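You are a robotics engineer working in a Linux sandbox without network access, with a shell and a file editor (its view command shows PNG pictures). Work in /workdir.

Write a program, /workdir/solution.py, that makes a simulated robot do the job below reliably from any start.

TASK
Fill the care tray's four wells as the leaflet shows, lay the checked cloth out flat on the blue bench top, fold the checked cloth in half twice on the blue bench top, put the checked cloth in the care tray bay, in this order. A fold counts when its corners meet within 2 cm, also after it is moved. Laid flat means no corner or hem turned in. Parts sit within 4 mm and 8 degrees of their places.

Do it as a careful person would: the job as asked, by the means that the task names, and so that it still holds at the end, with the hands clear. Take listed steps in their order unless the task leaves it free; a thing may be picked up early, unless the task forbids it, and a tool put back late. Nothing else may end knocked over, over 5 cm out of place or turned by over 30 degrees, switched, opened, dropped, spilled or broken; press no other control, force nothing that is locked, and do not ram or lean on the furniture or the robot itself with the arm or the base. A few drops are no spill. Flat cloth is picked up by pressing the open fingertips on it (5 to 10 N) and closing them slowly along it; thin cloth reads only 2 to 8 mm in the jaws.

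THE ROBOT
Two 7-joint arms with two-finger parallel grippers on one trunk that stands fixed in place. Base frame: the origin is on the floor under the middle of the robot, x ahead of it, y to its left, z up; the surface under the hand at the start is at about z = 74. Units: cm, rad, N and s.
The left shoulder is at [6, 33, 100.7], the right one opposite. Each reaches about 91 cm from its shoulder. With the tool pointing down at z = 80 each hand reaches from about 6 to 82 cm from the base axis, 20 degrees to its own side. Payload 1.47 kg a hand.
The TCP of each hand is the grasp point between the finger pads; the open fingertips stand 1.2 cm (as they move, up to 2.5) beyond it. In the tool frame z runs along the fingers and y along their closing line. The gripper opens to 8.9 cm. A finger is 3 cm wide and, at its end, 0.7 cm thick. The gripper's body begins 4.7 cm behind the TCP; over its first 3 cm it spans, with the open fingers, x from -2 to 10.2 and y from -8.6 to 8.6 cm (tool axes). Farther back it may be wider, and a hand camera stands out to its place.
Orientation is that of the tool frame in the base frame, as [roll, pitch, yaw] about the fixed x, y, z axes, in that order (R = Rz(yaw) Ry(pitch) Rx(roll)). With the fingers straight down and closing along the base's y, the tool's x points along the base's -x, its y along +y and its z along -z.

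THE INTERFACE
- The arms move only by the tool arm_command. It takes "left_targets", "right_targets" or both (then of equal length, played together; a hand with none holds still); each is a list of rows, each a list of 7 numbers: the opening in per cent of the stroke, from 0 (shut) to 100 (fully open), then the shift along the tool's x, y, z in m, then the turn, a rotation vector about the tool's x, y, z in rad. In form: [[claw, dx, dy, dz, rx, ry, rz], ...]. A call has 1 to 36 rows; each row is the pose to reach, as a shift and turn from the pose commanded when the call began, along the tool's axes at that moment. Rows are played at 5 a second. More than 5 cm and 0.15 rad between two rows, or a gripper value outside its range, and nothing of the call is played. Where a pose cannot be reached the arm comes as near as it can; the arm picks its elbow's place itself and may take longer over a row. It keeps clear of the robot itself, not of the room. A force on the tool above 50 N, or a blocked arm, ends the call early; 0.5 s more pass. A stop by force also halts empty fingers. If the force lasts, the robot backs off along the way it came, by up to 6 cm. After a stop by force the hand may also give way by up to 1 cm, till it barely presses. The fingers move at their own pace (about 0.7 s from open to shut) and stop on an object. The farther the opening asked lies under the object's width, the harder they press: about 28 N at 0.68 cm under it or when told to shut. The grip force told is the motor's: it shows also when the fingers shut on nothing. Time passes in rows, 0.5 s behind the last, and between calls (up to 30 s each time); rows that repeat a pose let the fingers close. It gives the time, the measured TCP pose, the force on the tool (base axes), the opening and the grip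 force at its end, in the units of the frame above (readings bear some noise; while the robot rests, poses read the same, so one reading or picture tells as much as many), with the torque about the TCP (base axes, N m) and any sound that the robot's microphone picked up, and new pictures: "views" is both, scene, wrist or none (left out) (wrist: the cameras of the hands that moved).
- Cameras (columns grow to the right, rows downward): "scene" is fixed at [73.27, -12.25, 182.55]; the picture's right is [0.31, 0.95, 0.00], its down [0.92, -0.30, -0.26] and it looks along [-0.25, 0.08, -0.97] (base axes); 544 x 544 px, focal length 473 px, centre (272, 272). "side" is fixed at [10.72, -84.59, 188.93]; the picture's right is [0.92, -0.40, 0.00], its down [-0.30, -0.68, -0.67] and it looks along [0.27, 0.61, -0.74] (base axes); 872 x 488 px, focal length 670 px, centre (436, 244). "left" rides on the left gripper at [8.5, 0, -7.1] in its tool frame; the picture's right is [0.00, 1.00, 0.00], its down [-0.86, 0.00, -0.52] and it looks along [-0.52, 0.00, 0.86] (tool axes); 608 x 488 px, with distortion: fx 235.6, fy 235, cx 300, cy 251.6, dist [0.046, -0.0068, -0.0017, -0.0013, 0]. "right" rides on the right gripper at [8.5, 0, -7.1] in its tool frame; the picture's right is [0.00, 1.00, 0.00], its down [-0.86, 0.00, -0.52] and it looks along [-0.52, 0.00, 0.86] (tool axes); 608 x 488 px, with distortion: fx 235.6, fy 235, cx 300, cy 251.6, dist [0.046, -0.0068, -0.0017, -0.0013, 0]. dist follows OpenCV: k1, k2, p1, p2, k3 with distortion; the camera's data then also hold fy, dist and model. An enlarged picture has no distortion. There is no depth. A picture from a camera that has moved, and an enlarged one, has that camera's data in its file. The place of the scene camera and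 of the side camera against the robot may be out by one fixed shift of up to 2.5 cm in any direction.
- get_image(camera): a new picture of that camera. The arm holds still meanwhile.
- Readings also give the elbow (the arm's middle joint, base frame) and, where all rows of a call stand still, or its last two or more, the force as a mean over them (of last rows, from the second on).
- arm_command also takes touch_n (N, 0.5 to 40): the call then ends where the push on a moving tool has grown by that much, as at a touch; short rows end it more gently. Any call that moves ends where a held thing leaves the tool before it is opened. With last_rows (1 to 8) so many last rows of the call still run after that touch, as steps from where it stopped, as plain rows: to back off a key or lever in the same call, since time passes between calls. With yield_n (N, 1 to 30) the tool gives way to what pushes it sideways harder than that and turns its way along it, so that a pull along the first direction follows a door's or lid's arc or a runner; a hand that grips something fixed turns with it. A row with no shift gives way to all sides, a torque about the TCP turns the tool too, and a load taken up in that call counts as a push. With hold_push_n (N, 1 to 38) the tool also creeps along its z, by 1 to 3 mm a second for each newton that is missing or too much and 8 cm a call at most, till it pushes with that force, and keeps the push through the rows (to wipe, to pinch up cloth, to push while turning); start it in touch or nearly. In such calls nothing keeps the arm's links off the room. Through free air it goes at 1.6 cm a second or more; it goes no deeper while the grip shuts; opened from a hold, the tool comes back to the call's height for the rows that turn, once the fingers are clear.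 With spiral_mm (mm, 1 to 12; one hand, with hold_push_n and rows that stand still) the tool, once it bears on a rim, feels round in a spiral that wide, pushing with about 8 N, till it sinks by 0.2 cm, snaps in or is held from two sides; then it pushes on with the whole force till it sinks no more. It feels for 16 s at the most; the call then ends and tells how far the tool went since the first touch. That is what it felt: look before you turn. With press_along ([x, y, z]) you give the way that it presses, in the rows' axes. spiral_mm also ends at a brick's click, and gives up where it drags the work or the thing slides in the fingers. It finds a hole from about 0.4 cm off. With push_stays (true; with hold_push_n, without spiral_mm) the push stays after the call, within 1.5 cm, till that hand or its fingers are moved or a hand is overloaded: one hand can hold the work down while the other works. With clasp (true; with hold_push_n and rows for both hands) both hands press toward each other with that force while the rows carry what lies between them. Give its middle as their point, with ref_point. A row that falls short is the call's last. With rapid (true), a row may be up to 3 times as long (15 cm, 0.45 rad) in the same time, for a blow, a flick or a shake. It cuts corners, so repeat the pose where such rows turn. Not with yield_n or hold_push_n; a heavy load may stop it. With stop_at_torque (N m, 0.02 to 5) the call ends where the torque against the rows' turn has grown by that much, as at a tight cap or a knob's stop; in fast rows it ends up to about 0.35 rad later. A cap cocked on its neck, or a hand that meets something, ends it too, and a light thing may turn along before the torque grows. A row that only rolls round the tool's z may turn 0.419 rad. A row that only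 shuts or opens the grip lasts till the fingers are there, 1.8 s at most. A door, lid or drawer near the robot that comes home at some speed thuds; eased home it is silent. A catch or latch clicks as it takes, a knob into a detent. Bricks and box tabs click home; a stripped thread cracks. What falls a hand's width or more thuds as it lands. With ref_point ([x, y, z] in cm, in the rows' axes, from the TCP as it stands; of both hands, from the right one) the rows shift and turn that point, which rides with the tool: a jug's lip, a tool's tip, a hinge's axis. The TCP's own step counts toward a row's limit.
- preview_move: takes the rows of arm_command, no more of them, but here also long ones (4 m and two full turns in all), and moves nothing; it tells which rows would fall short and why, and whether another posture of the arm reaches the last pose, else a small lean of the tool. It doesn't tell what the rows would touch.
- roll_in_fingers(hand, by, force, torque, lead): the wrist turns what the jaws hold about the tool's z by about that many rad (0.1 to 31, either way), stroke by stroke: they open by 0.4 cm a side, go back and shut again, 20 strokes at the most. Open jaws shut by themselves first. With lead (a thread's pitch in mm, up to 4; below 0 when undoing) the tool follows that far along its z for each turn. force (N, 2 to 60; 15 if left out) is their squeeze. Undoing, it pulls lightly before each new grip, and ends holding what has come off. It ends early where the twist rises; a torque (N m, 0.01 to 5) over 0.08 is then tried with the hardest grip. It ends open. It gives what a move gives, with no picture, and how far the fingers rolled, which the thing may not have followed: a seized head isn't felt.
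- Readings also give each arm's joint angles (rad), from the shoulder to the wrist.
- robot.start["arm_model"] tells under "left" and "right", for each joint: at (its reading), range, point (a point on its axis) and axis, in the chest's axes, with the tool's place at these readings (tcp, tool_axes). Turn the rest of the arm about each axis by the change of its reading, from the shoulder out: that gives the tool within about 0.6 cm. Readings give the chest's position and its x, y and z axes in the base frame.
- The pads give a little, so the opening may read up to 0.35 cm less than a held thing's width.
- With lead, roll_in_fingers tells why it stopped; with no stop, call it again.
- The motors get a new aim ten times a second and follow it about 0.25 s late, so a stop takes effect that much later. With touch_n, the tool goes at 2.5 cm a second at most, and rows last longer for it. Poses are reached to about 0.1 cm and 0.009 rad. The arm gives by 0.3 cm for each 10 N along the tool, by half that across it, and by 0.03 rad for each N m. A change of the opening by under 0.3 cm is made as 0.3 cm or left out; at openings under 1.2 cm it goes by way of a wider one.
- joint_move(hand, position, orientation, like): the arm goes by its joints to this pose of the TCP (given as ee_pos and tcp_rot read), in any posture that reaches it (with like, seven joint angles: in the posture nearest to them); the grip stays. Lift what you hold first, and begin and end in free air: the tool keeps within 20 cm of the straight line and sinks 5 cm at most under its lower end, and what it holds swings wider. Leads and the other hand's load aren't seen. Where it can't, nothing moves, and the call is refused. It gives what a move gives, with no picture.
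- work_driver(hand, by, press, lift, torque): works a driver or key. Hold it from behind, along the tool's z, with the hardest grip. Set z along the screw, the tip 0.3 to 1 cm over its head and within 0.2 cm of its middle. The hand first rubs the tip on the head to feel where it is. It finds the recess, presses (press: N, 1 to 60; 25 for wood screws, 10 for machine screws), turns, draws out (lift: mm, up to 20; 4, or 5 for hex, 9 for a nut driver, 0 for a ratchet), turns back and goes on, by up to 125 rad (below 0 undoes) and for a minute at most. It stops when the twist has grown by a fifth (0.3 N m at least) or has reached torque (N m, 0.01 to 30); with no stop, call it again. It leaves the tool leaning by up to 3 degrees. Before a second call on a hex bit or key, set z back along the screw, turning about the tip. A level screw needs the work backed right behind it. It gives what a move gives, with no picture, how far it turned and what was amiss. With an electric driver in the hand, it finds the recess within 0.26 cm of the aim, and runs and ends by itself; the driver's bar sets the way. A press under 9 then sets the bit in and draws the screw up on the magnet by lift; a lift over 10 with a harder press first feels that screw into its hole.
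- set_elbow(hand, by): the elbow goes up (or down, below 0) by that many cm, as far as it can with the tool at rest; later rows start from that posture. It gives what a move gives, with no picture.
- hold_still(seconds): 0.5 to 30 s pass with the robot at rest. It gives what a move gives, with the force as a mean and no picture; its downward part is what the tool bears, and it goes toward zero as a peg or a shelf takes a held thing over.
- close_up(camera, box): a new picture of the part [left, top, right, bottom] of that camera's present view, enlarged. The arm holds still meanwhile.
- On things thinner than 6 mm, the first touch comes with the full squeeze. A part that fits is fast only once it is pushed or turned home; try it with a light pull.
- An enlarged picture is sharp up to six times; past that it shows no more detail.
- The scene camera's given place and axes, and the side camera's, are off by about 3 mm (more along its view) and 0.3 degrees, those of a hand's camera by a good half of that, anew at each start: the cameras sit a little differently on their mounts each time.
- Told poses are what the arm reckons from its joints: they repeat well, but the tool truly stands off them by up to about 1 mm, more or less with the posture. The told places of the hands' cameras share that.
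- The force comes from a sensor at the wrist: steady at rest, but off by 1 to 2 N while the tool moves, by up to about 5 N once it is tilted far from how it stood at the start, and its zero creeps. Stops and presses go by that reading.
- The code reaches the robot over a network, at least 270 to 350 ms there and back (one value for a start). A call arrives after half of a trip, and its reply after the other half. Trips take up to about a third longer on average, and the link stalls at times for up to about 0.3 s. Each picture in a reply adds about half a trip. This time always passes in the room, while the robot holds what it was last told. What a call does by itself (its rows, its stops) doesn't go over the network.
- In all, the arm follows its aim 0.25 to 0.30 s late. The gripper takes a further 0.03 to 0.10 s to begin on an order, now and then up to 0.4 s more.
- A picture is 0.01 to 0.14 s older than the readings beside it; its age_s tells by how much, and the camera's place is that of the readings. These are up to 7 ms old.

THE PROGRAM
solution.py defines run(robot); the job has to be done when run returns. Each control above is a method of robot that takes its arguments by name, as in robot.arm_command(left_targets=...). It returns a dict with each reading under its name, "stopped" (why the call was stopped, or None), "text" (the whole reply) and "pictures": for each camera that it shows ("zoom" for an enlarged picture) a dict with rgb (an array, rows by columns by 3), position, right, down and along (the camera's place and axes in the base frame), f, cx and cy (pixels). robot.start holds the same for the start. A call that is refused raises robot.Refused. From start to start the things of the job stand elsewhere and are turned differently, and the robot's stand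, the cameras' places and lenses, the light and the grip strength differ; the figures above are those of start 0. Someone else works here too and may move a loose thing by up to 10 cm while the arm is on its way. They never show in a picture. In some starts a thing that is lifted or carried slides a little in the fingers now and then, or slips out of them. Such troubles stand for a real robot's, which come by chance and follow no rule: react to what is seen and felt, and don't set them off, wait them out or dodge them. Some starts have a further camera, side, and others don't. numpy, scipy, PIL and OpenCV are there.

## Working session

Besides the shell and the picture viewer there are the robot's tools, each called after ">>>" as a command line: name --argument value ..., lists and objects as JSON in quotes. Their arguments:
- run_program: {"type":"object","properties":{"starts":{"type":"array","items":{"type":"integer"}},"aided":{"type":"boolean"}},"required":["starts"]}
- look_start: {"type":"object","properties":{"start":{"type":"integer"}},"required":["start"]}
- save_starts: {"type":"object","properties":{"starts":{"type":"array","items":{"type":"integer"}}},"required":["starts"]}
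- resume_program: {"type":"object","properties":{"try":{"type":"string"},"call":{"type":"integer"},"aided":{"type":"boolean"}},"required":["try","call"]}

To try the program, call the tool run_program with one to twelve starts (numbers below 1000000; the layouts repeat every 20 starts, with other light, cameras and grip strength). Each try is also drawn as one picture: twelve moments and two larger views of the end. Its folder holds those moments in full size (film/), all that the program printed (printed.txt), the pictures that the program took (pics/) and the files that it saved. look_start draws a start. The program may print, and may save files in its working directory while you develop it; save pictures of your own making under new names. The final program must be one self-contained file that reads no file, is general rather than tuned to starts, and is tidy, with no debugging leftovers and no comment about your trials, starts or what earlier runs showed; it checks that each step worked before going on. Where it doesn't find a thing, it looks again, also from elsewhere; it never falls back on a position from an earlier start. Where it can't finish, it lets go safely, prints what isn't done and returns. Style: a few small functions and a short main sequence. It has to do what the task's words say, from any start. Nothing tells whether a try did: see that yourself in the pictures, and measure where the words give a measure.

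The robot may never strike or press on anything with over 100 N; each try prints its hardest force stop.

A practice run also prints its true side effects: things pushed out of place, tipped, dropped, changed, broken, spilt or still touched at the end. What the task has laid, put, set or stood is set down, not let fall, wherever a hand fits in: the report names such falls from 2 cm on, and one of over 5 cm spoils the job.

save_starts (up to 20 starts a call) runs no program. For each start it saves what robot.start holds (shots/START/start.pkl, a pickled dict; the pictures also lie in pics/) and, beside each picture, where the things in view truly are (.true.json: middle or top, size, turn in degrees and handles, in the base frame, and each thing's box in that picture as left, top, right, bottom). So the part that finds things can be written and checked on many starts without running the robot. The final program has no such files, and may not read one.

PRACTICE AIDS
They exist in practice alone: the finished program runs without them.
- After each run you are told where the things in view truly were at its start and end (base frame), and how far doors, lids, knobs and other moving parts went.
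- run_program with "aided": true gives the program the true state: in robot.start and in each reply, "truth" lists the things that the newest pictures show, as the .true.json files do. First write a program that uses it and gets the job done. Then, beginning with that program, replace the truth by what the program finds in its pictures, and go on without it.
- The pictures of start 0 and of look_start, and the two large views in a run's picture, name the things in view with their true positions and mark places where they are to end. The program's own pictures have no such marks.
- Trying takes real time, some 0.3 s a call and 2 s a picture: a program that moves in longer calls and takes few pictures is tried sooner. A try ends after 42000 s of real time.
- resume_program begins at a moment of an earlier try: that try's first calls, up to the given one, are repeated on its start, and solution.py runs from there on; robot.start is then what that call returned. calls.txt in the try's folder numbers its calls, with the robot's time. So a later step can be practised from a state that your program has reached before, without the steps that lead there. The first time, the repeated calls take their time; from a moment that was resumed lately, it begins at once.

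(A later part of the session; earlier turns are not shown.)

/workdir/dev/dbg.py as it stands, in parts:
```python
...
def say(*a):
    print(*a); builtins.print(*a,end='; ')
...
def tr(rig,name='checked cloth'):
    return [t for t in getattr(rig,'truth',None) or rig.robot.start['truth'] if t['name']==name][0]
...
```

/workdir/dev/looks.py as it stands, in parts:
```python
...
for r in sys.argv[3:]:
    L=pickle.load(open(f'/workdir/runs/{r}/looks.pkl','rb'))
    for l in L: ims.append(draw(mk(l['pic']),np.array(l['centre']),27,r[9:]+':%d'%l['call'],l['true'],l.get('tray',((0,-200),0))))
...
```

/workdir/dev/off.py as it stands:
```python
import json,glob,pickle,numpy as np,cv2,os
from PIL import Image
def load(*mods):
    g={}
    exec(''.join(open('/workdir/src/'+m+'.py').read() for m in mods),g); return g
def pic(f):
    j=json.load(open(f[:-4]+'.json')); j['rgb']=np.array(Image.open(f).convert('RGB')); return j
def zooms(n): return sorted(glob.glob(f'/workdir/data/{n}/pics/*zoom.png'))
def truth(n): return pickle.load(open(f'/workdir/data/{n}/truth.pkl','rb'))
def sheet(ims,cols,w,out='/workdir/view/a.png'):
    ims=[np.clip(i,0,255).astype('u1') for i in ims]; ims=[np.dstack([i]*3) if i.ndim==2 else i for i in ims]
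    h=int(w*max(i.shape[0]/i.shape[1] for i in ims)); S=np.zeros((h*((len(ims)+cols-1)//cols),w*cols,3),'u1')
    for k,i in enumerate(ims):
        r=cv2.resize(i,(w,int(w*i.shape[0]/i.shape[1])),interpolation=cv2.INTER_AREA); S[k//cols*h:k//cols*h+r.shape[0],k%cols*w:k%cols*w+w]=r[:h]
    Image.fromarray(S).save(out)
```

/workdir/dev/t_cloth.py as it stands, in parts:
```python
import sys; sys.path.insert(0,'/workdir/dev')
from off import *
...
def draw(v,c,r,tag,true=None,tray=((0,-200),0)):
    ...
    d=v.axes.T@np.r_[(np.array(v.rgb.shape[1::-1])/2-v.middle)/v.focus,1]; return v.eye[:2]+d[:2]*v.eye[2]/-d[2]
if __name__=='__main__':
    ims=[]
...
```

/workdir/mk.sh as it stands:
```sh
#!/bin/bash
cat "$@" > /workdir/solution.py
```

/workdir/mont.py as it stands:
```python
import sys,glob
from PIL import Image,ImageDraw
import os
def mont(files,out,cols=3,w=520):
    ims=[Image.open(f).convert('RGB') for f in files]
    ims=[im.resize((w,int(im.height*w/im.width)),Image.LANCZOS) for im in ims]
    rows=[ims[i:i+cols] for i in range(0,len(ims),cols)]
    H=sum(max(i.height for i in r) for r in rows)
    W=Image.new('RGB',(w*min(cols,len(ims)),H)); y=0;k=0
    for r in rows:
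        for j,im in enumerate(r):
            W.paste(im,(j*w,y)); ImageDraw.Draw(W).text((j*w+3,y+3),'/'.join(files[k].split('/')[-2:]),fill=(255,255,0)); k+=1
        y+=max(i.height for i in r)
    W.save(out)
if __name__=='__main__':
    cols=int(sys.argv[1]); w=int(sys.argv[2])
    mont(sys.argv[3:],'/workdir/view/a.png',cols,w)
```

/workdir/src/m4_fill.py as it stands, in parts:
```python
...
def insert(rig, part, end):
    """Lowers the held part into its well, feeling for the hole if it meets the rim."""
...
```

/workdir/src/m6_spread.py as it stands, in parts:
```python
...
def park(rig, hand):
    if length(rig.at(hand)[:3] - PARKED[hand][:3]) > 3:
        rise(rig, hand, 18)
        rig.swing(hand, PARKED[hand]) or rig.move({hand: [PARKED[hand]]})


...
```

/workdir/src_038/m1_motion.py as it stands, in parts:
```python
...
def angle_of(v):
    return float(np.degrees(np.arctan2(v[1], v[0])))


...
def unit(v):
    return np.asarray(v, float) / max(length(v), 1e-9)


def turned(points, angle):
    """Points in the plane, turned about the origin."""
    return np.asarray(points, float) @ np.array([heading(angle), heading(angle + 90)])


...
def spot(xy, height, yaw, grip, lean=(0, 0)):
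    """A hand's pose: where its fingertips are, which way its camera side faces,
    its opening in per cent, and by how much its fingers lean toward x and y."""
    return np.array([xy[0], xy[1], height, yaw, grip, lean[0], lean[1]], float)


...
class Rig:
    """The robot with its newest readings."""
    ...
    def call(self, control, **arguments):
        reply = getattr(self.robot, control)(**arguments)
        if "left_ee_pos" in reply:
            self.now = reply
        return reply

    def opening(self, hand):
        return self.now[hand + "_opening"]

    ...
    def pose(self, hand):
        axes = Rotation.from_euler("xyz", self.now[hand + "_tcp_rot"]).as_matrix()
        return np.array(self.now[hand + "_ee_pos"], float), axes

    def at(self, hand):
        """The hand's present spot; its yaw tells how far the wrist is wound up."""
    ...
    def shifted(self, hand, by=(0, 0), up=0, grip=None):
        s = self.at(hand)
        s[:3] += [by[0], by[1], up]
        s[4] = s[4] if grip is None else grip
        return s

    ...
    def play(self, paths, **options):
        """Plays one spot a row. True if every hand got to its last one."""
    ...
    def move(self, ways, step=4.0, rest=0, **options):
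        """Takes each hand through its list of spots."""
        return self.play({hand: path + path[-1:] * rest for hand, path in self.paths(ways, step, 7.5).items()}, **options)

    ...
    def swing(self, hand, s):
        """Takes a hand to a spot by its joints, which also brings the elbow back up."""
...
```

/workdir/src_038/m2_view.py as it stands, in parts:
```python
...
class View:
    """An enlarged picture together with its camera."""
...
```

View /workdir/view/a.png

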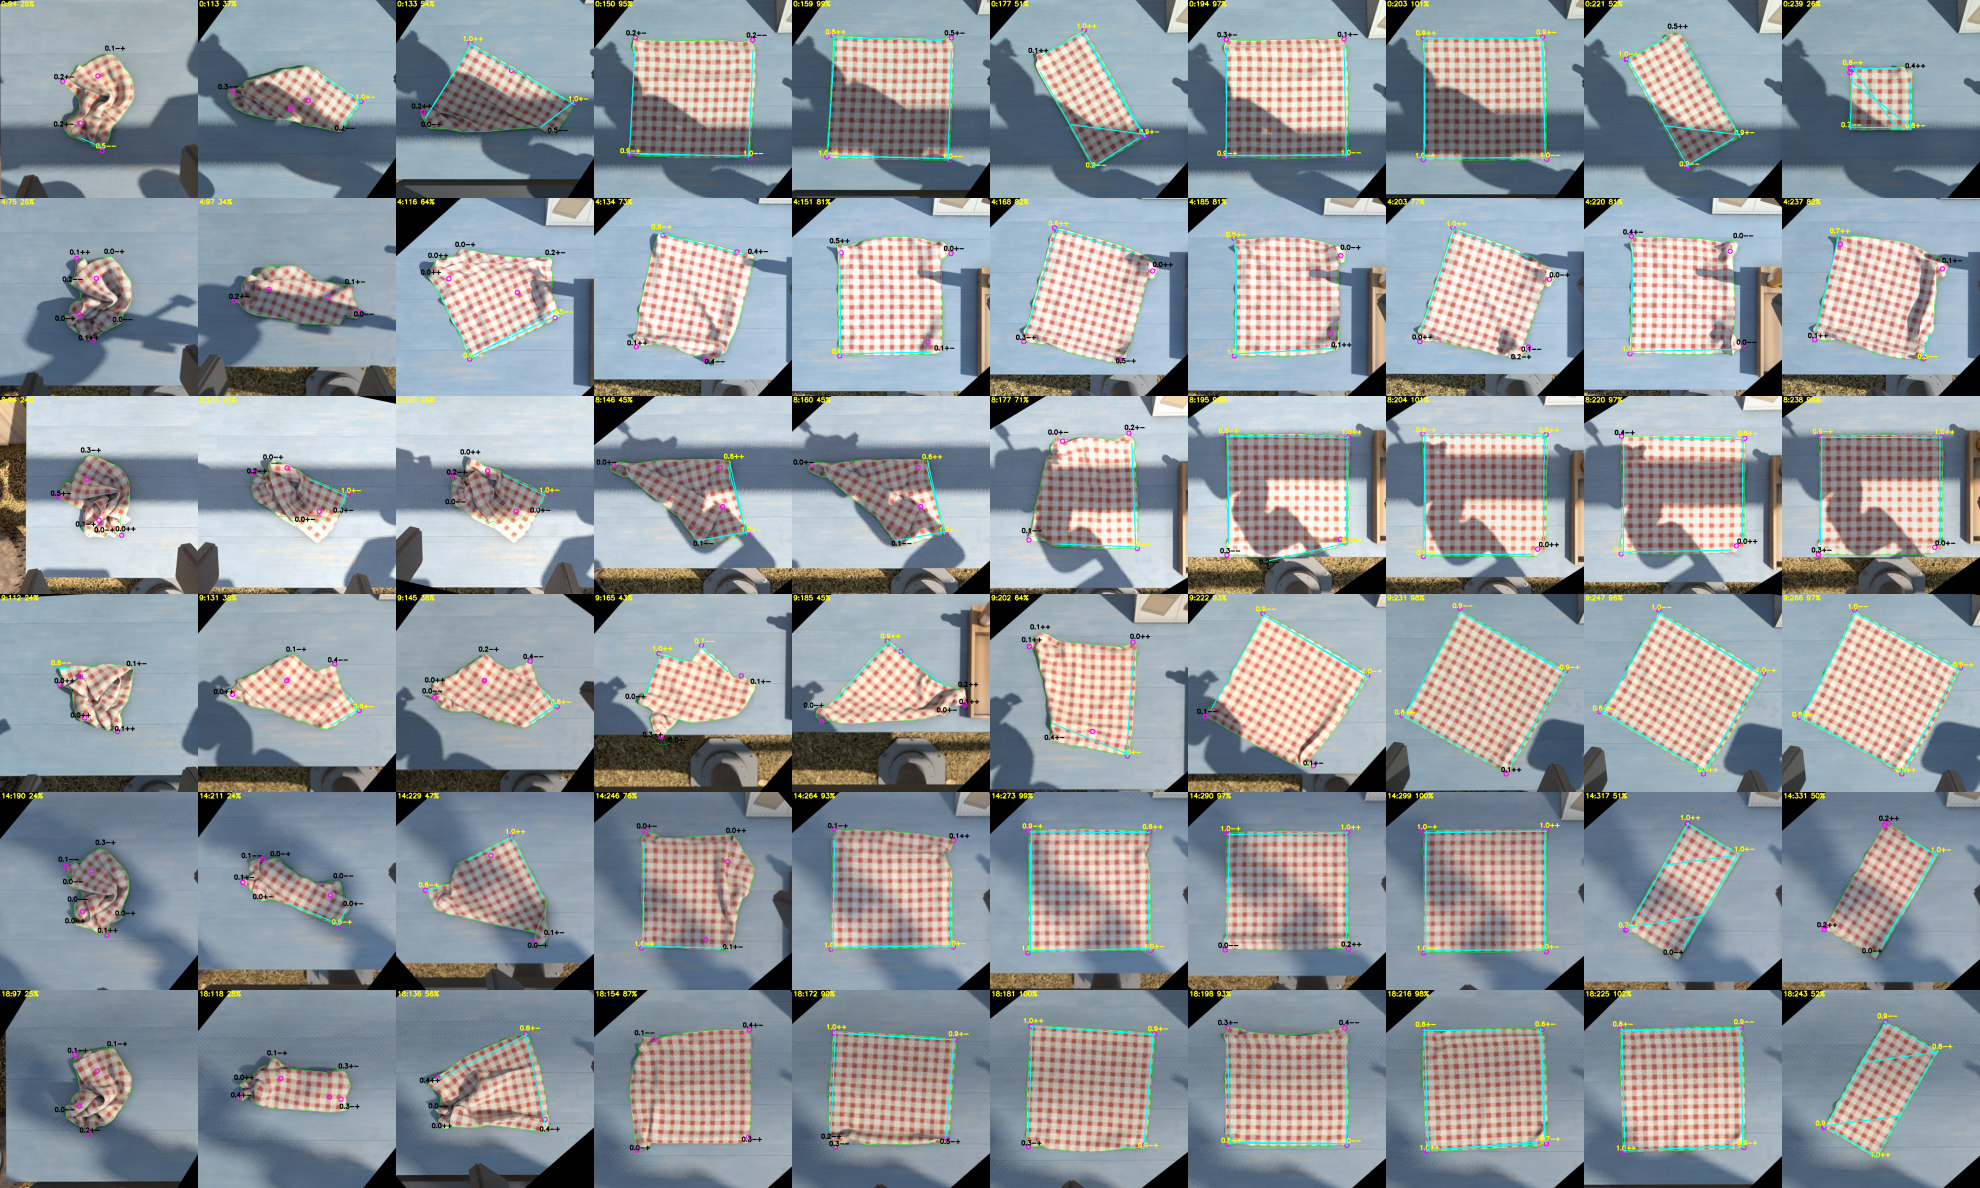

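```bash
cd /workdir && cat > dev/lg.sh <<'EOF'
#!/bin/bash
# lg.sh run from-call to-call
awk -v a=$2 -v b=$3 '/^LOOK/{on=($3>=a && $3<b)} on' runs/$1/log.txt | grep -v "preview every" | sed 's/ q \[.*//; s/the commanded pose.*//; s/np.float64//g' | cut -c1-${4:-170}
EOF
chmod +x dev/lg.sh; dev/lg.sh 039_start14 317 400; echo; dev/lg.sh 039_start8 116 130;dev/lg.sh 039_start8 146 160; dev/lg.sh 039_start8 204 220; echo; dev/lg.sh 039_start9 131 145; dev/lg.sh 039_start9 231 266; echo; dev/lg.sh 039_start4 97 116; dev/lg.sh 039_start4 151 185; grep -h "limit at" runs/039*/log.txt
```

```text
LOOK call 317 t 758.3 area 51.0 true 0.52 [[66.6, 2.4, 74.5], [37.6, 19.1, 74.3], [37.4, 19.3, 74.1], [66.6, 2.2, 74.1]] sides [16.5 33.6 17.1 33.9] gaps [1.2 0.2 0.4 0.5
  plan merit 1.5 [48.  4.] 180 {'left': [[51.0, 9.0, 60.0], [63.0, 11.0, 90.0], [41.0, 11.0, 90.0]], 'right': [[45.0, -2.0, 240.0], [63.0, -3.0, 270.0], [41.0, -3.0, 270.
   pinch left [51.5, 9.5, 0.2, 59.7, 0.0, 0.0, -0.0] F [0.8, -0.3, 2.5] open 0.22 ff 28.4
   pinch right [44.7, -2.0, 0.2, -120.1, 0.0, 0.0, -0.0] F [0.8, 1.8, 2.5] open 0.48 ff 5.9
FOLD2 FAILED 180
LOOK call 331 t 797.6 area 50.5 true 0.51 [[66.2, 2.7, 74.6], [38.4, 18.9, 74.3], [37.6, 19.2, 74.1], [66.6, 1.7, 74.1]] sides [16.3 33.  17.1 33.8] gaps [0.1 0.2 0.9 0.5
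  plan merit 1.5 [48.  4.] 180 {'left': [[52.0, 9.0, 59.0], [63.0, 11.0, 90.0], [41.0, 11.0, 90.0]], 'right': [[45.0, -2.0, 239.0], [63.0, -3.0, 270.0], [41.0, -3.0, 270.
   pinch left [51.6, 9.4, 0.2, 58.8, 0.0, 0.3, -0.2] F [0.6, -0.6, 2.0] open 0.22 ff 27.6
   pinch right [44.7, -1.9, 0.1, -121.0, 0.0, 0.1, 0.1] F [0.5, 1.8, 2.0] open 0.59 ff 9.9
FOLD2 FAILED 180
Not done: the cloth does not lie folded in the bay
TROUBLE the cloth does not lie folded in the bay

LOOK call 116 t 244.8 area 25.3 true 0.3 [[70.7, 24.6, 74.1], [69.4, 33.9, 76.5], [58.8, 15.8, 74.1], [63.6, 7.8, 74.1]] sides [22.5 13.2 24.3 12.6] gaps [3.1 1.2 0.8 1.7
  plan merit -2.4 [62.  3.] 0 {'left': [[70.0, 27.0, 65.0], [39.0, 12.0, 90.0], [76.0, 17.0, 90.0]], 'right': [[62.0, 11.0, -115.0], [39.0, -6.0, -90.0], [76.0, -11.0, -9
   pinch left [69.8, 27.5, 0.8, 64.9, 0.0, 0.0, -0.1] F [0.8, 0.4, 3.4] open 0.6 ff 7.7
   pinch right [62.3, 11.3, 0.2, -115.0, 0.0, 2.9, 2.5] F [-0.1, 0.7, 3.2] open 0.0 ff 22.7
EDGE FAILED 0
LOOK call 146 t 332.5 area 45.1 true 0.43 [[65.5, 6.4, 74.1], [47.4, -1.3, 74.3], [54.8, 5.7, 74.6], [66.1, 35.5, 74.7]] sides [25.6 36.2 21.9 32.8] gaps [19.   0.8  0.6 
  plan merit -7.5 [62.  1.] 0 {'left': [[63.0, 7.0, -8.0], [39.0, 7.0, 90.0], [76.0, 13.0, 90.0]], 'right': [[51.0, 3.0, 15.0], [39.0, -5.0, 90.0], [76.0, -10.0, 90.0]]}
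HEM FAILED 0
   STOP call 152 t=344.9 stopped in row 2 (right hand): the force on the tool passed its limit at 50 N (the reading
LOOK call 204 t 488.5 area 101.6 true 1.0 [[76.9, -15.0, 74.1], [45.6, -12.7, 74.1], [43.6, 18.5, 74.1], [77.1, 18.7, 74.4]] sides [33.3 33.5 34.1 33.6] gaps [1.7 0.4 0.3
  plan merit 3.1 [62.  3.] 0 {'left': [[74.0, 17.0, 86.0], [39.0, 18.0, 90.0], [76.0, 18.0, 90.0]], 'right': [[74.0, -14.0, 93.0], [39.0, -12.0, 90.0], [76.0, -12.0, 90.0
   pinch left [74.1, 17.1, 0.2, 85.9, 0.0, 0.3, -0.2] F [0.6, -0.7, 3.2] open 0.32 ff 2.9
   pinch right [74.0, -13.5, 0.2, 93.0, 0.0, 2.3, 0.5] F [0.1, 0.8, 2.9] open 0.0 ff 22.5
HEM FAILED 0

LOOK call 131 t 300.0 area 38.7 true 0.37 [[56.4, 24.6, 74.2], [52.6, 39.4, 78.1], [60.9, 11.5, 74.1], [48.2, 4.8, 74.1]] sides [35.  16.2 29.1 17.5] gaps [3.  6.9 3.9 1.
  plan merit 0.2 [52. 10.] 180 {'left': [[53.0, 37.0, 71.0], [76.0, 21.0, 90.0], [39.0, 26.0, 90.0]], 'right': [[46.0, 15.0, 251.0], [76.0, -2.0, 270.0], [39.0, -7.0, 270
   pinch left [53.2, 37.1, 0.5, 71.1, 0.0, 0.4, 0.1] F [0.2, -0.3, 2.6] open 0.39 ff 23.0
   pinch right [45.8, 14.7, 0.3, -108.8, 0.0, 0.3, -0.2] F [0.6, 0.3, 2.9] open 0.0 ff 18.4
EDGE FAILED 180
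LOOK call 231 t 587.6 area 98.6 true 0.98 [[37.3, 19.4, 74.1], [65.5, 3.1, 74.1], [82.4, 32.0, 74.3], [53.3, 47.9, 74.1]] sides [32.6 32.7 33.9 33.2] gaps [0.3 0.7 0.2 0.
  plan merit 4.3 [58. 10.] 0 {'left': [[79.0, 32.0, 61.0], [35.0, 24.0, 90.0], [72.0, 24.0, 90.0]], 'right': [[63.0, 6.0, -120.0], [35.0, -5.0, -90.0], [72.0, -5.0, -90.0
   pinch left [78.6, 32.2, 0.1, 61.1, 0.0, 5.9, 0.4] F [-0.9, 0.5, 2.6] open 0.0 ff 18.5
   pinch right [63.6, 5.9, 0.0, -120.3, 0.0, 0.3, 0.1] F [0.4, 0.9, 3.0] open 0.23 ff 23.0
HEM FAILED 0
LOOK call 247 t 621.5 area 96.4 true 0.96 [[38.4, 19.2, 74.1], [65.8, 2.8, 74.1], [83.1, 31.4, 74.4], [55.4, 47.5, 74.1]] sides [33.3 32.  33.6 32. ] gaps [0.6 0.6 0.3 0.
  plan merit 3.7 [52.  8.] 180 {'left': [[41.0, 21.0, 329.0], [76.0, 22.0, 270.0], [39.0, 23.0, 270.0]], 'right': [[66.0, 6.0, 324.0], [76.0, -6.0, 270.0], [39.0, -7.0, 2
   pinch left [41.5, 20.6, 0.1, -30.8, 0.0, -0.1, -0.2] F [-0.5, -0.4, 2.4] open 0.35 ff 2.6
   pinch right [66.1, 6.3, -0.0, -35.7, 0.0, 3.2, 2.4] F [0.1, 0.7, 3.3] open 0.0 ff 18.3
HEM FAILED 180

LOOK call 97 t 207.8 area 34.6 true 0.34 [[54.1, 37.5, 74.1], [50.9, 46.8, 74.5], [52.0, 21.4, 74.1], [47.9, 12.7, 74.2]] sides [33.3 12.3 29.5 14.7] gaps [3.1 1.  3.7 2.
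  plan merit -2.6 [57. 13.] 0 {'left': [[58.0, 32.0, 71.0], [34.0, 21.0, 90.0], [71.0, 26.0, 90.0]], 'right': [[53.0, 17.0, -109.0], [34.0, 5.0, -90.0], [71.0, -0.0, -90.
   STOP call 101 t=217.9 stopped in row 7 (left hand): the force on the tool changed by as much as was asked; the c
   pinch left [58.3, 32.2, 0.5, 70.5, 0.0, 0.1, 0.3] F [0.4, -0.8, 2.4] open 0.68 ff 23.1
   pinch right [53.0, 17.0, 0.3, -109.5, 0.0, -0.2, 0.2] F [0.4, 0.4, 3.6] open 0.2 ff 28.3
   hang t 239.6 corners [[33.0, 26.3, 102.0], [30.3, 20.1, 80.3], [35.6, -2.3, 89.8], [35.6, 7.0, 94.2]] open 0.16 top 107.6
    left [33.9, 26.0, 32.1, 89.8, 0.0, 0.0, 0.1] F [0.0, -2.0, -0.4] open 0.36 ff 28.5
    right [33.9, -0.2, 32.0, -89.8, 0.0, 0.1, -0.1] F [-0.7, 2.0, 0.2] open 0.2 ff 27.3
EDGE FAILED 0
LOOK call 151 t 372.8 area 81.3 true 0.8 [[70.9, 25.9, 74.1], [42.7, 26.3, 74.1], [46.5, 2.2, 74.1], [70.7, -4.1, 74.1]] sides [31.6 27.8 31.6 29.6] gaps [0.6 0.4 1.4 0.9
  plan merit 1.5 [56. 16.] 165 {'left': [[46.0, 25.0, 92.0], [82.0, 21.0, 75.0], [46.0, 31.0, 75.0]], 'right': [[46.0, 2.0, 277.0], [76.0, -1.0, 255.0], [40.0, 8.0, 255.0
   pinch left [46.1, 24.9, 0.2, 92.0, 0.0, 0.1, -0.1] F [0.0, -0.2, 0.2] open 0.24 ff 28.2
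   pinch right [46.4, 1.9, 0.3, -83.4, 0.0, 0.1, 0.2] F [0.5, 0.4, 3.0] open 0.44 ff 6.1
   hang t 404.1 corners [[82.4, 22.6, 78.3], [82.1, 22.8, 104.4], [75.6, -2.1, 105.5], [73.6, -5.4, 78.2]] open 0.08 top 107.8
    left [81.7, 21.1, 32.1, 75.0, 0.0, 28.7, -4.8] F [-0.1, -0.1, -0.2] open 0.24 ff 28.8
    right [75.7, -1.3, 32.1, -104.9, 0.0, 26.9, 12.2] F [-0.1, 0.0, 0.6] open 0.44 ff 5.6
HEM 165
LOOK call 168 t 426.0 area 82.2 true 0.82 [[73.1, 24.7, 74.1], [42.0, 33.1, 74.1], [37.2, 6.9, 74.1], [61.3, -2.1, 74.1]] sides [28.1 31.  29.6 32.4] gaps [0.3 1.4 1.  0.
  plan merit 0.5 [57. 13.] 0 {'left': [[70.0, 24.0, 65.0], [34.0, 24.0, 90.0], [71.0, 24.0, 90.0]], 'right': [[64.0, 4.0, -115.0], [34.0, 2.0, -90.0], [71.0, 2.0, -90.0]]
   pinch left [70.0, 24.1, 0.1, 64.6, 0.0, 0.1, -0.3] F [0.6, -0.8, 2.2] open 0.24 ff 28.1
   pinch right [63.9, 3.7, 0.1, -115.5, 0.0, -0.2, 0.2] F [1.0, -0.3, 3.2] open 0.24 ff 27.9
   hang t 458.7 corners [[34.8, 25.6, 104.6], [32.7, 24.8, 77.7], [34.0, -1.8, 77.5], [37.5, -2.3, 104.2]] open 0.12 top 107.9
    left [34.0, 23.5, 32.0, 90.3, 0.0, 0.1, 0.0] F [0.0, 0.1, -0.3] open 0.24 ff 27.8
    right [34.0, 2.4, 32.1, -90.1, 0.0, -0.0, 0.4] F [0.2, -0.2, 0.6] open 0.24 ff 28.4
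HEM 0
   STOP call 152 t=344.9 stopped in row 2 (right hand): the force on the tool passed its limit at 50 N (the reading
```

```bash
cd /workdir && cat > dev/look1.py <<'EOF'
import sys; sys.path.insert(0,'/workdir/dev')
from t_cloth import *
def mk(d):
    v=View.__new__(View); v.__dict__.update(d); v.rgb=v.rgb.astype(np.float32); return v
def get(a):
    r,c=a.split(':'); r=r.replace('_','_start')
    return [l for l in pickle.load(open(f'/workdir/runs/{r}/looks.pkl','rb')) if l['call']==int(c)][0]
if __name__=='__main__':
    ims=[]; cols=int(sys.argv[1]); w=int(sys.argv[2])
    for a in sys.argv[3:]:
        l=get(a); ims.append(draw(mk(l['pic']),np.array(l['centre']),23,a,l['true'],l.get('tray',((0,-200),0))))
    sheet(ims,cols,w)
EOF
python dev/look1.py 4 460 039_4:151 039_4:168 039_4:185 039_4:203 039_8:116 039_8:195 039_8:204 039_8:238
```

```text
(no output)
```

View /workdir/view/a.png

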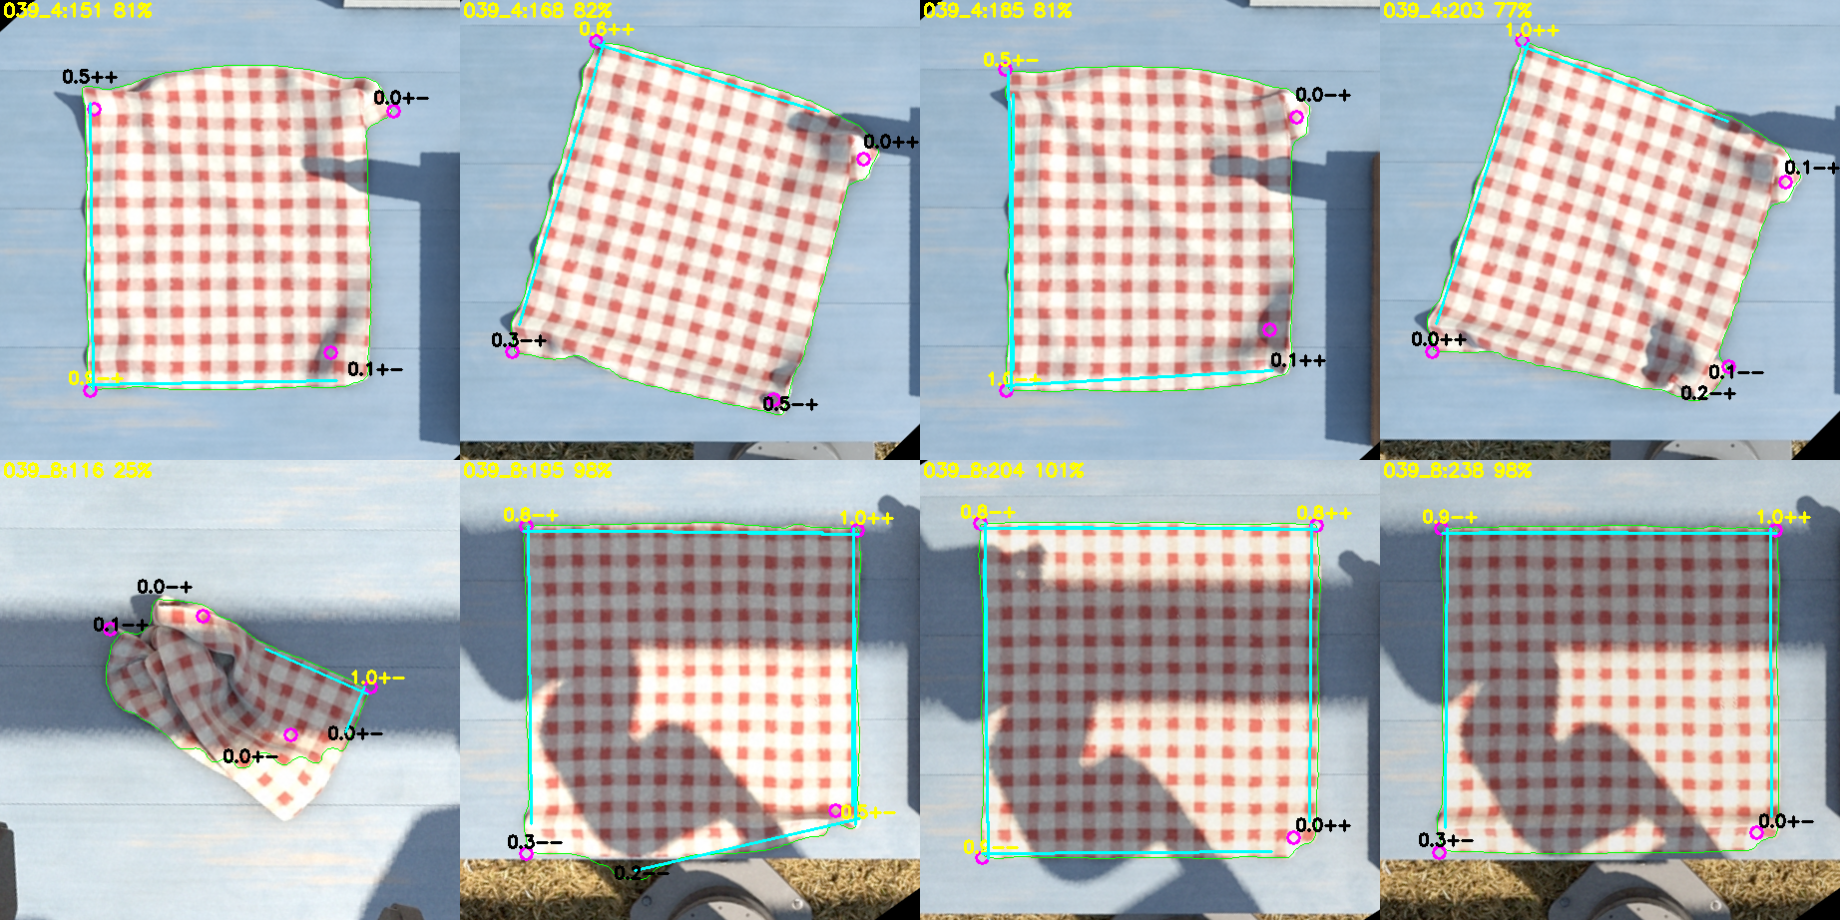

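```bash
cd /workdir
cat > dev/x1.py <<'EOF'
ROUNDS=10
def K(rig): return np.array(tr(rig)['own_corners'])
def peek(rig,h): rig.call('close_up',camera=h,box=[200,190,400,340])
def trial(rig,h,xy,yaw,opening,force,lean=(0,0),dg=7):
    rig.move({h:[spot(xy,8,yaw,opening,lean),spot(xy,0.8,yaw,opening,lean)]})
    gs=[opening]*5+list(np.arange(opening-dg,14,-dg))+[0]*4
    rig.play({h:[spot(xy,0.8,yaw,g,lean) for g in gs]},hold_push_n=force)
    rig.move({h:[rig.shifted(h,up=0.3)]},rest=2); peek(rig,h)
    say('F',force,'op',opening,'->',rig.opening(h),rig.now[h+'_finger_force'])
    rig.move({h:[rig.shifted(h,up=-0.3)]})
    rig.play({h:[spot(xy,rig.at(h)[2],yaw,g,lean) for g in (0,15,30,45,opening,opening)]},hold_push_n=2)
    rig.move({h:[rig.shifted(h,up=6)]})
def layers(rig):
    park(rig,'right'); rig.swing('left',spot((48,20),18,60,59)); peek(rig,'left')
    k=K(rig); a=(k[0,:2]+k[3,:2])/2; b=(k[1,:2]+k[2,:2])/2; m=(a+b)/2; u=unit(a-b); inw=turned(u,-90); yaw=angle_of(-inw)
    for s,(ins,op,F) in zip((-11,-3.7,3.7,11),((1.5,59,6),(1.5,59,14),(1.5,59,2.5),(0.6,59,6))):
        trial(rig,'left',m+s*u+ins*inw,yaw,op,F)
def tuck(rig):
    h='right'; park(rig,'left'); k=K(rig); c=k[1,:2]; inw=unit(k[3,:2]-c); yaw=angle_of(inw)-90
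    rig.swing(h,spot(c-3*inw,6,yaw+90,0)); peek(rig,h); say(K(rig)[1])
    for F in (1.5,6):
        p=K(rig)[1,:2]-0.7*inw
        rig.move({h:[spot(p,4,yaw,0),spot(p,0.7,yaw,0)]})
        rig.play({h:[spot(p+d*inw,0.7,yaw,0) for d in (0,0,0,0,0,.3,.6,1,1.5,2,2.5,3,3)]},hold_push_n=F); peek(rig,h); say(F,K(rig)[1])
        rig.move({h:[rig.shifted(h,-3*inw,5)]}); peek(rig,h); say(K(rig)[1])
def run(robot):
    rig=Rig(robot)
    (layers if rig.now['t']>700 else tuck)(rig)
EOF
./mk.sh src/m[0-7]*.py dev/dbg.py dev/x1.py; sed -n '204p' runs/039_start8/calls.txt | cut -c1-100; sed -n '317p' runs/039_start14/calls.txt | cut -c1-100
```

```text
204 491.2 s preview_move
317 758.6 s close_up
```

>>> resume_program --try "039_start8" --call 204 --aided true

```text
start 8: the program ran to its end; ended at 483 s after 13 calls; force stops 2, the hardest at 50 N; side effects: none; picture: runs/040_start8/film.png
truly, at the start (base frame, cm): flax oil bottle middle [76.1, -24.0, 78.9], turned 114.0 degrees; wax tin middle [75.5, -46.4, 75.7], turned 88.0 degrees; scouring salt jar middle [76.5, -32.6, 77.5], turned 84.0 degrees; pot brush middle [61.5, -3.1, 77.5], turned 11.0 degrees; checked cloth middle [58.5, 41.4, 75.8], its own corners [[53.7, 42.2, 74.1], [49.6, 36.0, 75.1], [64.9, 45.5, 74.1], [60.3, 53.4, 74.1]], 26% lying open; blue bench top top [73.0, 0.0, 74.0], turned -90.0 degrees; care tray bay top [53.5, -33.0, 74.6], turned -90.0 degrees
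truly, at the end (base frame, cm): flax oil bottle middle [67.4, -24.8, 80.3], turned 27.0 degrees; wax tin middle [67.4, -30.3, 77.1], turned -9.0 degrees; scouring salt jar middle [67.5, -35.8, 78.9], turned 144.0 degrees; pot brush middle [67.4, -41.2, 78.9], turned 13.0 degrees; checked cloth middle [63.6, 16.2, 74.8], its own corners [[69.3, 7.5, 74.1], [52.1, 0.5, 74.6], [59.6, 6.6, 74.8], [71.1, 36.0, 74.7]], 44% lying open; blue bench top top [73.0, 0.0, 74.0], turned -90.0 degrees; care tray bay top [53.5, -33.0, 74.6], turned -90.0 degrees; care tray middle [56.6, -33.0, 75.4], turned -90.0 degrees
[51.8 -0.2 74.3]; 1.5 [52.6  1.2 74. ]; [52.   0.  74.2]; 6 [53.5  2.5 74.1]; [52.1  0.5 74.6];
```

>>> resume_program --try "039_start14" --call 317 --aided true

```text
start 14: the program ran to its end; ended at 833 s after 33 calls; force stops 0; side effects: none; picture: runs/041_start14/film.png
truly, at the start (base frame, cm): flax oil bottle middle [65.8, -35.6, 78.9], turned -26.0 degrees; wax tin middle [60.5, -18.3, 75.7], turned -52.0 degrees; scouring salt jar middle [64.8, -49.4, 77.5], turned 51.0 degrees; pot brush middle [66.2, -27.4, 77.5], turned -119.0 degrees; checked cloth middle [49.0, 21.6, 75.9], its own corners [[45.1, 26.1, 74.1], [38.6, 19.4, 75.3], [56.1, 23.6, 74.1], [57.4, 30.6, 74.2]], 24% lying open; blue bench top top [58.0, -5.0, 74.0], turned -90.0 degrees; care tray bay top [38.5, -38.0, 74.6], turned -90.0 degrees
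truly, at the end (base frame, cm): flax oil bottle middle [52.5, -29.7, 80.3], turned 14.0 degrees; wax tin middle [52.6, -35.2, 77.1], turned 65.0 degrees; scouring salt jar middle [52.5, -40.8, 78.9], turned -147.0 degrees; pot brush middle [52.5, -46.0, 78.9], turned 11.0 degrees; checked cloth middle [47.8, 5.5, 74.3], its own corners [[62.4, 6.9, 74.3], [37.7, 19.8, 74.3], [37.1, 20.0, 74.1], [65.2, 5.8, 74.1]], 50% lying open; blue bench top top [58.0, -5.0, 74.0], turned -90.0 degrees; care tray bay top [38.5, -38.0, 74.6], turned -90.0 degrees; care tray middle [41.6, -38.0, 75.4], turned -90.0 degrees; leaflet middle [80.9, -35.0, 87.3], turned -90.0 degrees
F 6 op 59 -> 1.04 24.3; F 14 op 59 -> 1.29 25.9; F 2.5 op 59 -> 0.81 11.6; F 6 op 59 -> 0.52 5.3;
```

```bash
cd /workdir; python mont.py 5 380 runs/041_start14/pics/*zoom.png; sed -n '200,204p' runs/039_start8/calls.txt | cut -c1-60; ls runs/041_start14/pics | grep -c png
```

```text
200 484.3 s arm_command
201 486.9 s joint_move
202 488.5 s arm_command
203 488.9 s close_up
204 491.2 s preview_move
6
```

View /workdir/view/a.png

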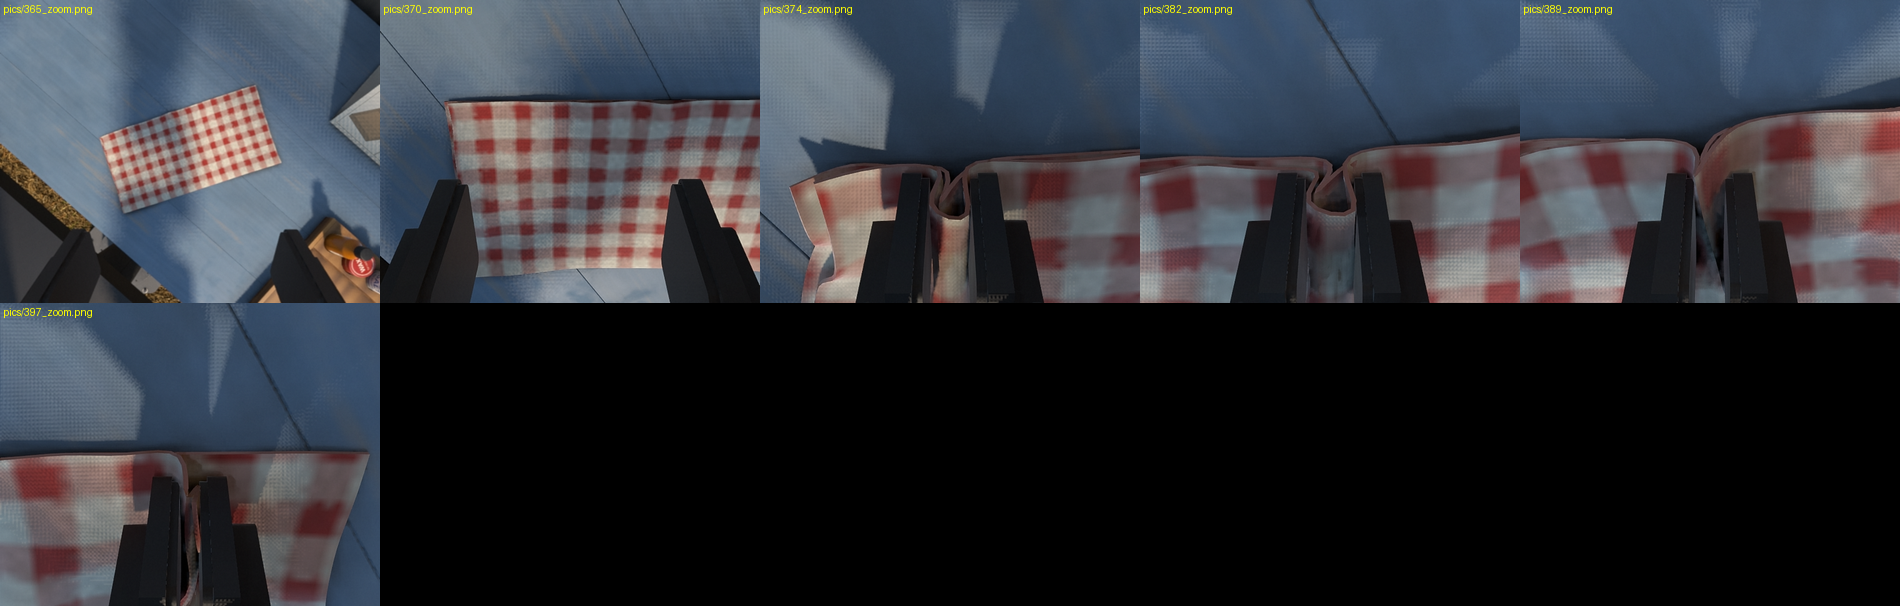

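```bash
cd /workdir && cat > dev/x2.py <<'EOF'
ROUNDS=10
def K(rig): return np.array(tr(rig)['own_corners'])
def peek(rig,h): rig.call('close_up',camera=h,box=[200,190,400,340])
def trial(rig,S,force,dg=7):
    opening=S['left'][4]
    rig.move({h:[s+[0,0,4,0,0,0,0],s] for h,s in S.items()})
    gs=[opening]*5+list(np.arange(opening-dg,14,-dg))+[0]*4
    rig.play({h:[np.r_[s[:4],g,s[5:]] for g in gs] for h,s in S.items()},hold_push_n=force)
    rig.move({h:[rig.shifted(h,up=0.3)] for h in S},rest=2); peek(rig,'left')
    say('F',force,'op',opening,'->',[(rig.opening(h),rig.now[h+'_finger_force']) for h in S])
    rig.move({h:[rig.shifted(h,up=-0.3)] for h in S})
    rig.play({h:[np.r_[s[:2],rig.at(h)[2],s[3],g,s[5:]] for g in (0,15,30,45,opening,opening+10,opening+10)] for h,s in S.items()},hold_push_n=4)
    rig.move({h:[rig.shifted(h,up=4)] for h in S}); peek(rig,'left')
def run(robot):
    rig=Rig(robot)
    k=K(rig); a=(k[0,:2]+k[3,:2])/2; b=(k[1,:2]+k[2,:2])/2; m=(a+b)/2; u=unit(a-b); inw=turned(u,-90); yaw=angle_of(-inw)
    P=lambda ins,op:{'left':spot(m+ins*inw,0.6,yaw,op),'right':spot(m+14.7*inw,0.6,yaw+180,op)}
    S=P(1.5,59); rig.move({'left':[S['left']+[*(-7*inw),16,0,0,0,0]],'right':[S['right']+[*(7*inw),16,0,0,0,0]]})
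    for ins,op,F in ((1.4,59,6),(1.4,59,14),(2.2,59,6),(1.4,80,6)): trial(rig,P(ins,op),F)
EOF
./mk.sh src/m[0-7]*.py dev/dbg.py dev/x2.py
```

```text
(no output)
```

>>> resume_program --try "039_start14" --call 317 --aided true

```text
start 14: the program ran to its end; ended at 838 s after 33 calls; force stops 0; side effects: none; picture: runs/042_start14/film.png
truly, at the start (base frame, cm): flax oil bottle middle [65.8, -35.6, 78.9], turned -26.0 degrees; wax tin middle [60.5, -18.3, 75.7], turned -52.0 degrees; scouring salt jar middle [64.8, -49.4, 77.5], turned 51.0 degrees; pot brush middle [66.2, -27.4, 77.5], turned -119.0 degrees; checked cloth middle [49.0, 21.6, 75.9], its own corners [[45.1, 26.1, 74.1], [38.6, 19.4, 75.3], [56.1, 23.6, 74.1], [57.4, 30.6, 74.2]], 24% lying open; blue bench top top [58.0, -5.0, 74.0], turned -90.0 degrees; care tray bay top [38.5, -38.0, 74.6], turned -90.0 degrees
truly, at the end (base frame, cm): flax oil bottle middle [52.5, -29.7, 80.3], turned 14.0 degrees; wax tin middle [52.6, -35.2, 77.1], turned 65.0 degrees; scouring salt jar middle [52.5, -40.8, 78.9], turned -147.0 degrees; pot brush middle [52.5, -46.0, 78.9], turned 11.0 degrees; checked cloth middle [48.2, 3.9, 74.3], its own corners [[65.6, 3.5, 74.7], [38.1, 18.4, 74.3], [38.2, 18.8, 74.1], [66.5, 1.4, 74.1]], 50% lying open; blue bench top top [58.0, -5.0, 74.0], turned -90.0 degrees; care tray bay top [38.5, -38.0, 74.6], turned -90.0 degrees; care tray middle [41.6, -38.0, 75.4], turned -90.0 degrees
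F 6 op 59.0 -> [(0.22, 27.9), (0.41, 28.1)]; F 14 op 59.0 -> [(0.22, 27.8), (0.7, 6.4)]; F 6 op 59.0 -> [(0.44, 18.1), (0.44, 28.0)]; F 6 op 80.0 -> [(0.48, 3.5), (0.41, 27.9)];
```

```bash
cd /workdir; python mont.py 5 380 $(ls runs/042_start14/pics/*zoom.png | tail -8) $(ls runs/039_start14/pics/*zoom.png | tail -1)
```

```text
(no output)
```

View /workdir/view/a.png

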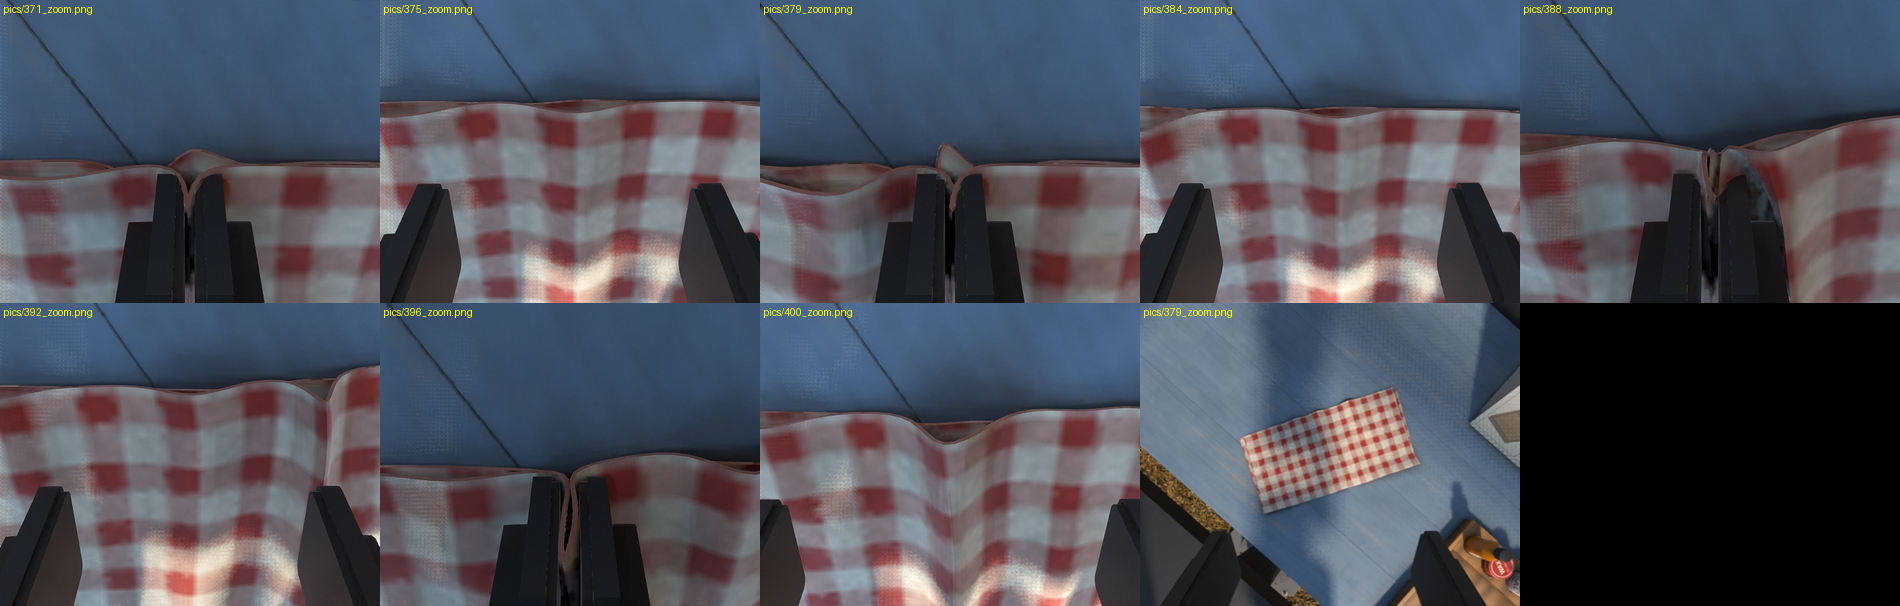

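```bash
cd /workdir && sed -i 's/+\[0\]\*4$/+[0]*4+[15,15]+[0]*4/; s/for ins,op,F in .*: trial/for ins,op,F in ((2.2,59,6),(2.8,59,6),(3.4,59,6)): trial/; s/m+14.7\*inw/m+15*inw/' dev/x2.py && sed -i 's/^    rig.move({h:\[s+\[0,0,4,0,0,0,0\],s\] for h,s in S.items()})/    say(rig.move({h:[s+[0,0,4,0,0,0,0],s] for h,s in S.items()}))/; s/up=4)\] for h in S}); peek(rig,.left.)/up=4)] for h in S})/' dev/x2.py && ./mk.sh src/m[0-7]*.py dev/dbg.py dev/x2.py
```

```text
(no output)
```

>>> resume_program --try "039_start14" --call 317 --aided true

```text
start 14: the program ran to its end; ended at 836 s after 22 calls; force stops 0; side effects: none; picture: runs/043_start14/film.png
truly, at the start (base frame, cm): flax oil bottle middle [65.8, -35.6, 78.9], turned -26.0 degrees; wax tin middle [60.5, -18.3, 75.7], turned -52.0 degrees; scouring salt jar middle [64.8, -49.4, 77.5], turned 51.0 degrees; pot brush middle [66.2, -27.4, 77.5], turned -119.0 degrees; checked cloth middle [49.0, 21.6, 75.9], its own corners [[45.1, 26.1, 74.1], [38.6, 19.4, 75.3], [56.1, 23.6, 74.1], [57.4, 30.6, 74.2]], 24% lying open; blue bench top top [58.0, -5.0, 74.0], turned -90.0 degrees; care tray bay top [38.5, -38.0, 74.6], turned -90.0 degrees
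truly, at the end (base frame, cm): flax oil bottle middle [52.5, -29.7, 80.3], turned 14.0 degrees; wax tin middle [52.6, -35.2, 77.1], turned 65.0 degrees; scouring salt jar middle [52.5, -40.8, 78.9], turned -147.0 degrees; pot brush middle [52.5, -46.0, 78.9], turned 11.0 degrees; checked cloth middle [48.1, 4.2, 74.3], its own corners [[65.6, 4.5, 74.6], [37.6, 18.6, 74.3], [37.4, 19.0, 74.1], [66.6, 2.5, 74.1]], 51% lying open; blue bench top top [58.0, -5.0, 74.0], turned -90.0 degrees; care tray bay top [38.5, -38.0, 74.6], turned -90.0 degrees; care tray middle [41.6, -38.0, 75.4], turned -90.0 degrees
True; F 6 op 59.0 -> [(0.3, 5.2), (0.41, 28.0)]; True; F 6 op 59.0 -> [(0.22, 27.8), (0.67, 10.3)]; True; F 6 op 59.0 -> [(0.41, 27.9), (0.41, 27.7)];
```

```bash
cd /workdir; python mont.py 3 380 $(ls runs/043_start14/pics/*zoom.png | tail -3); tail -22 runs/043_start14/calls.txt | cut -c1-30 | tr '\n' ';'
```

```text
318 764.8 s arm_command;319 767.3 s arm_command;320 783.4 s arm_command;321 784.8 s arm_command;322 785.1 s close_up;323 786.2 s arm_command;324 789.5 s arm_command;325 790.5 s arm_command;326 791.8 s arm_command;327 807.9 s arm_command;328 809.3 s arm_command;329 809.6 s close_up;330 810.7 s arm_command;331 814.0 s arm_command;332 815.7 s arm_command;333 817.1 s arm_command;334 828.5 s arm_command;335 829.9 s arm_command;336 830.2 s close_up;337 831.4 s arm_command;338 834.4 s arm_command;339 835.7 s arm_command;
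```

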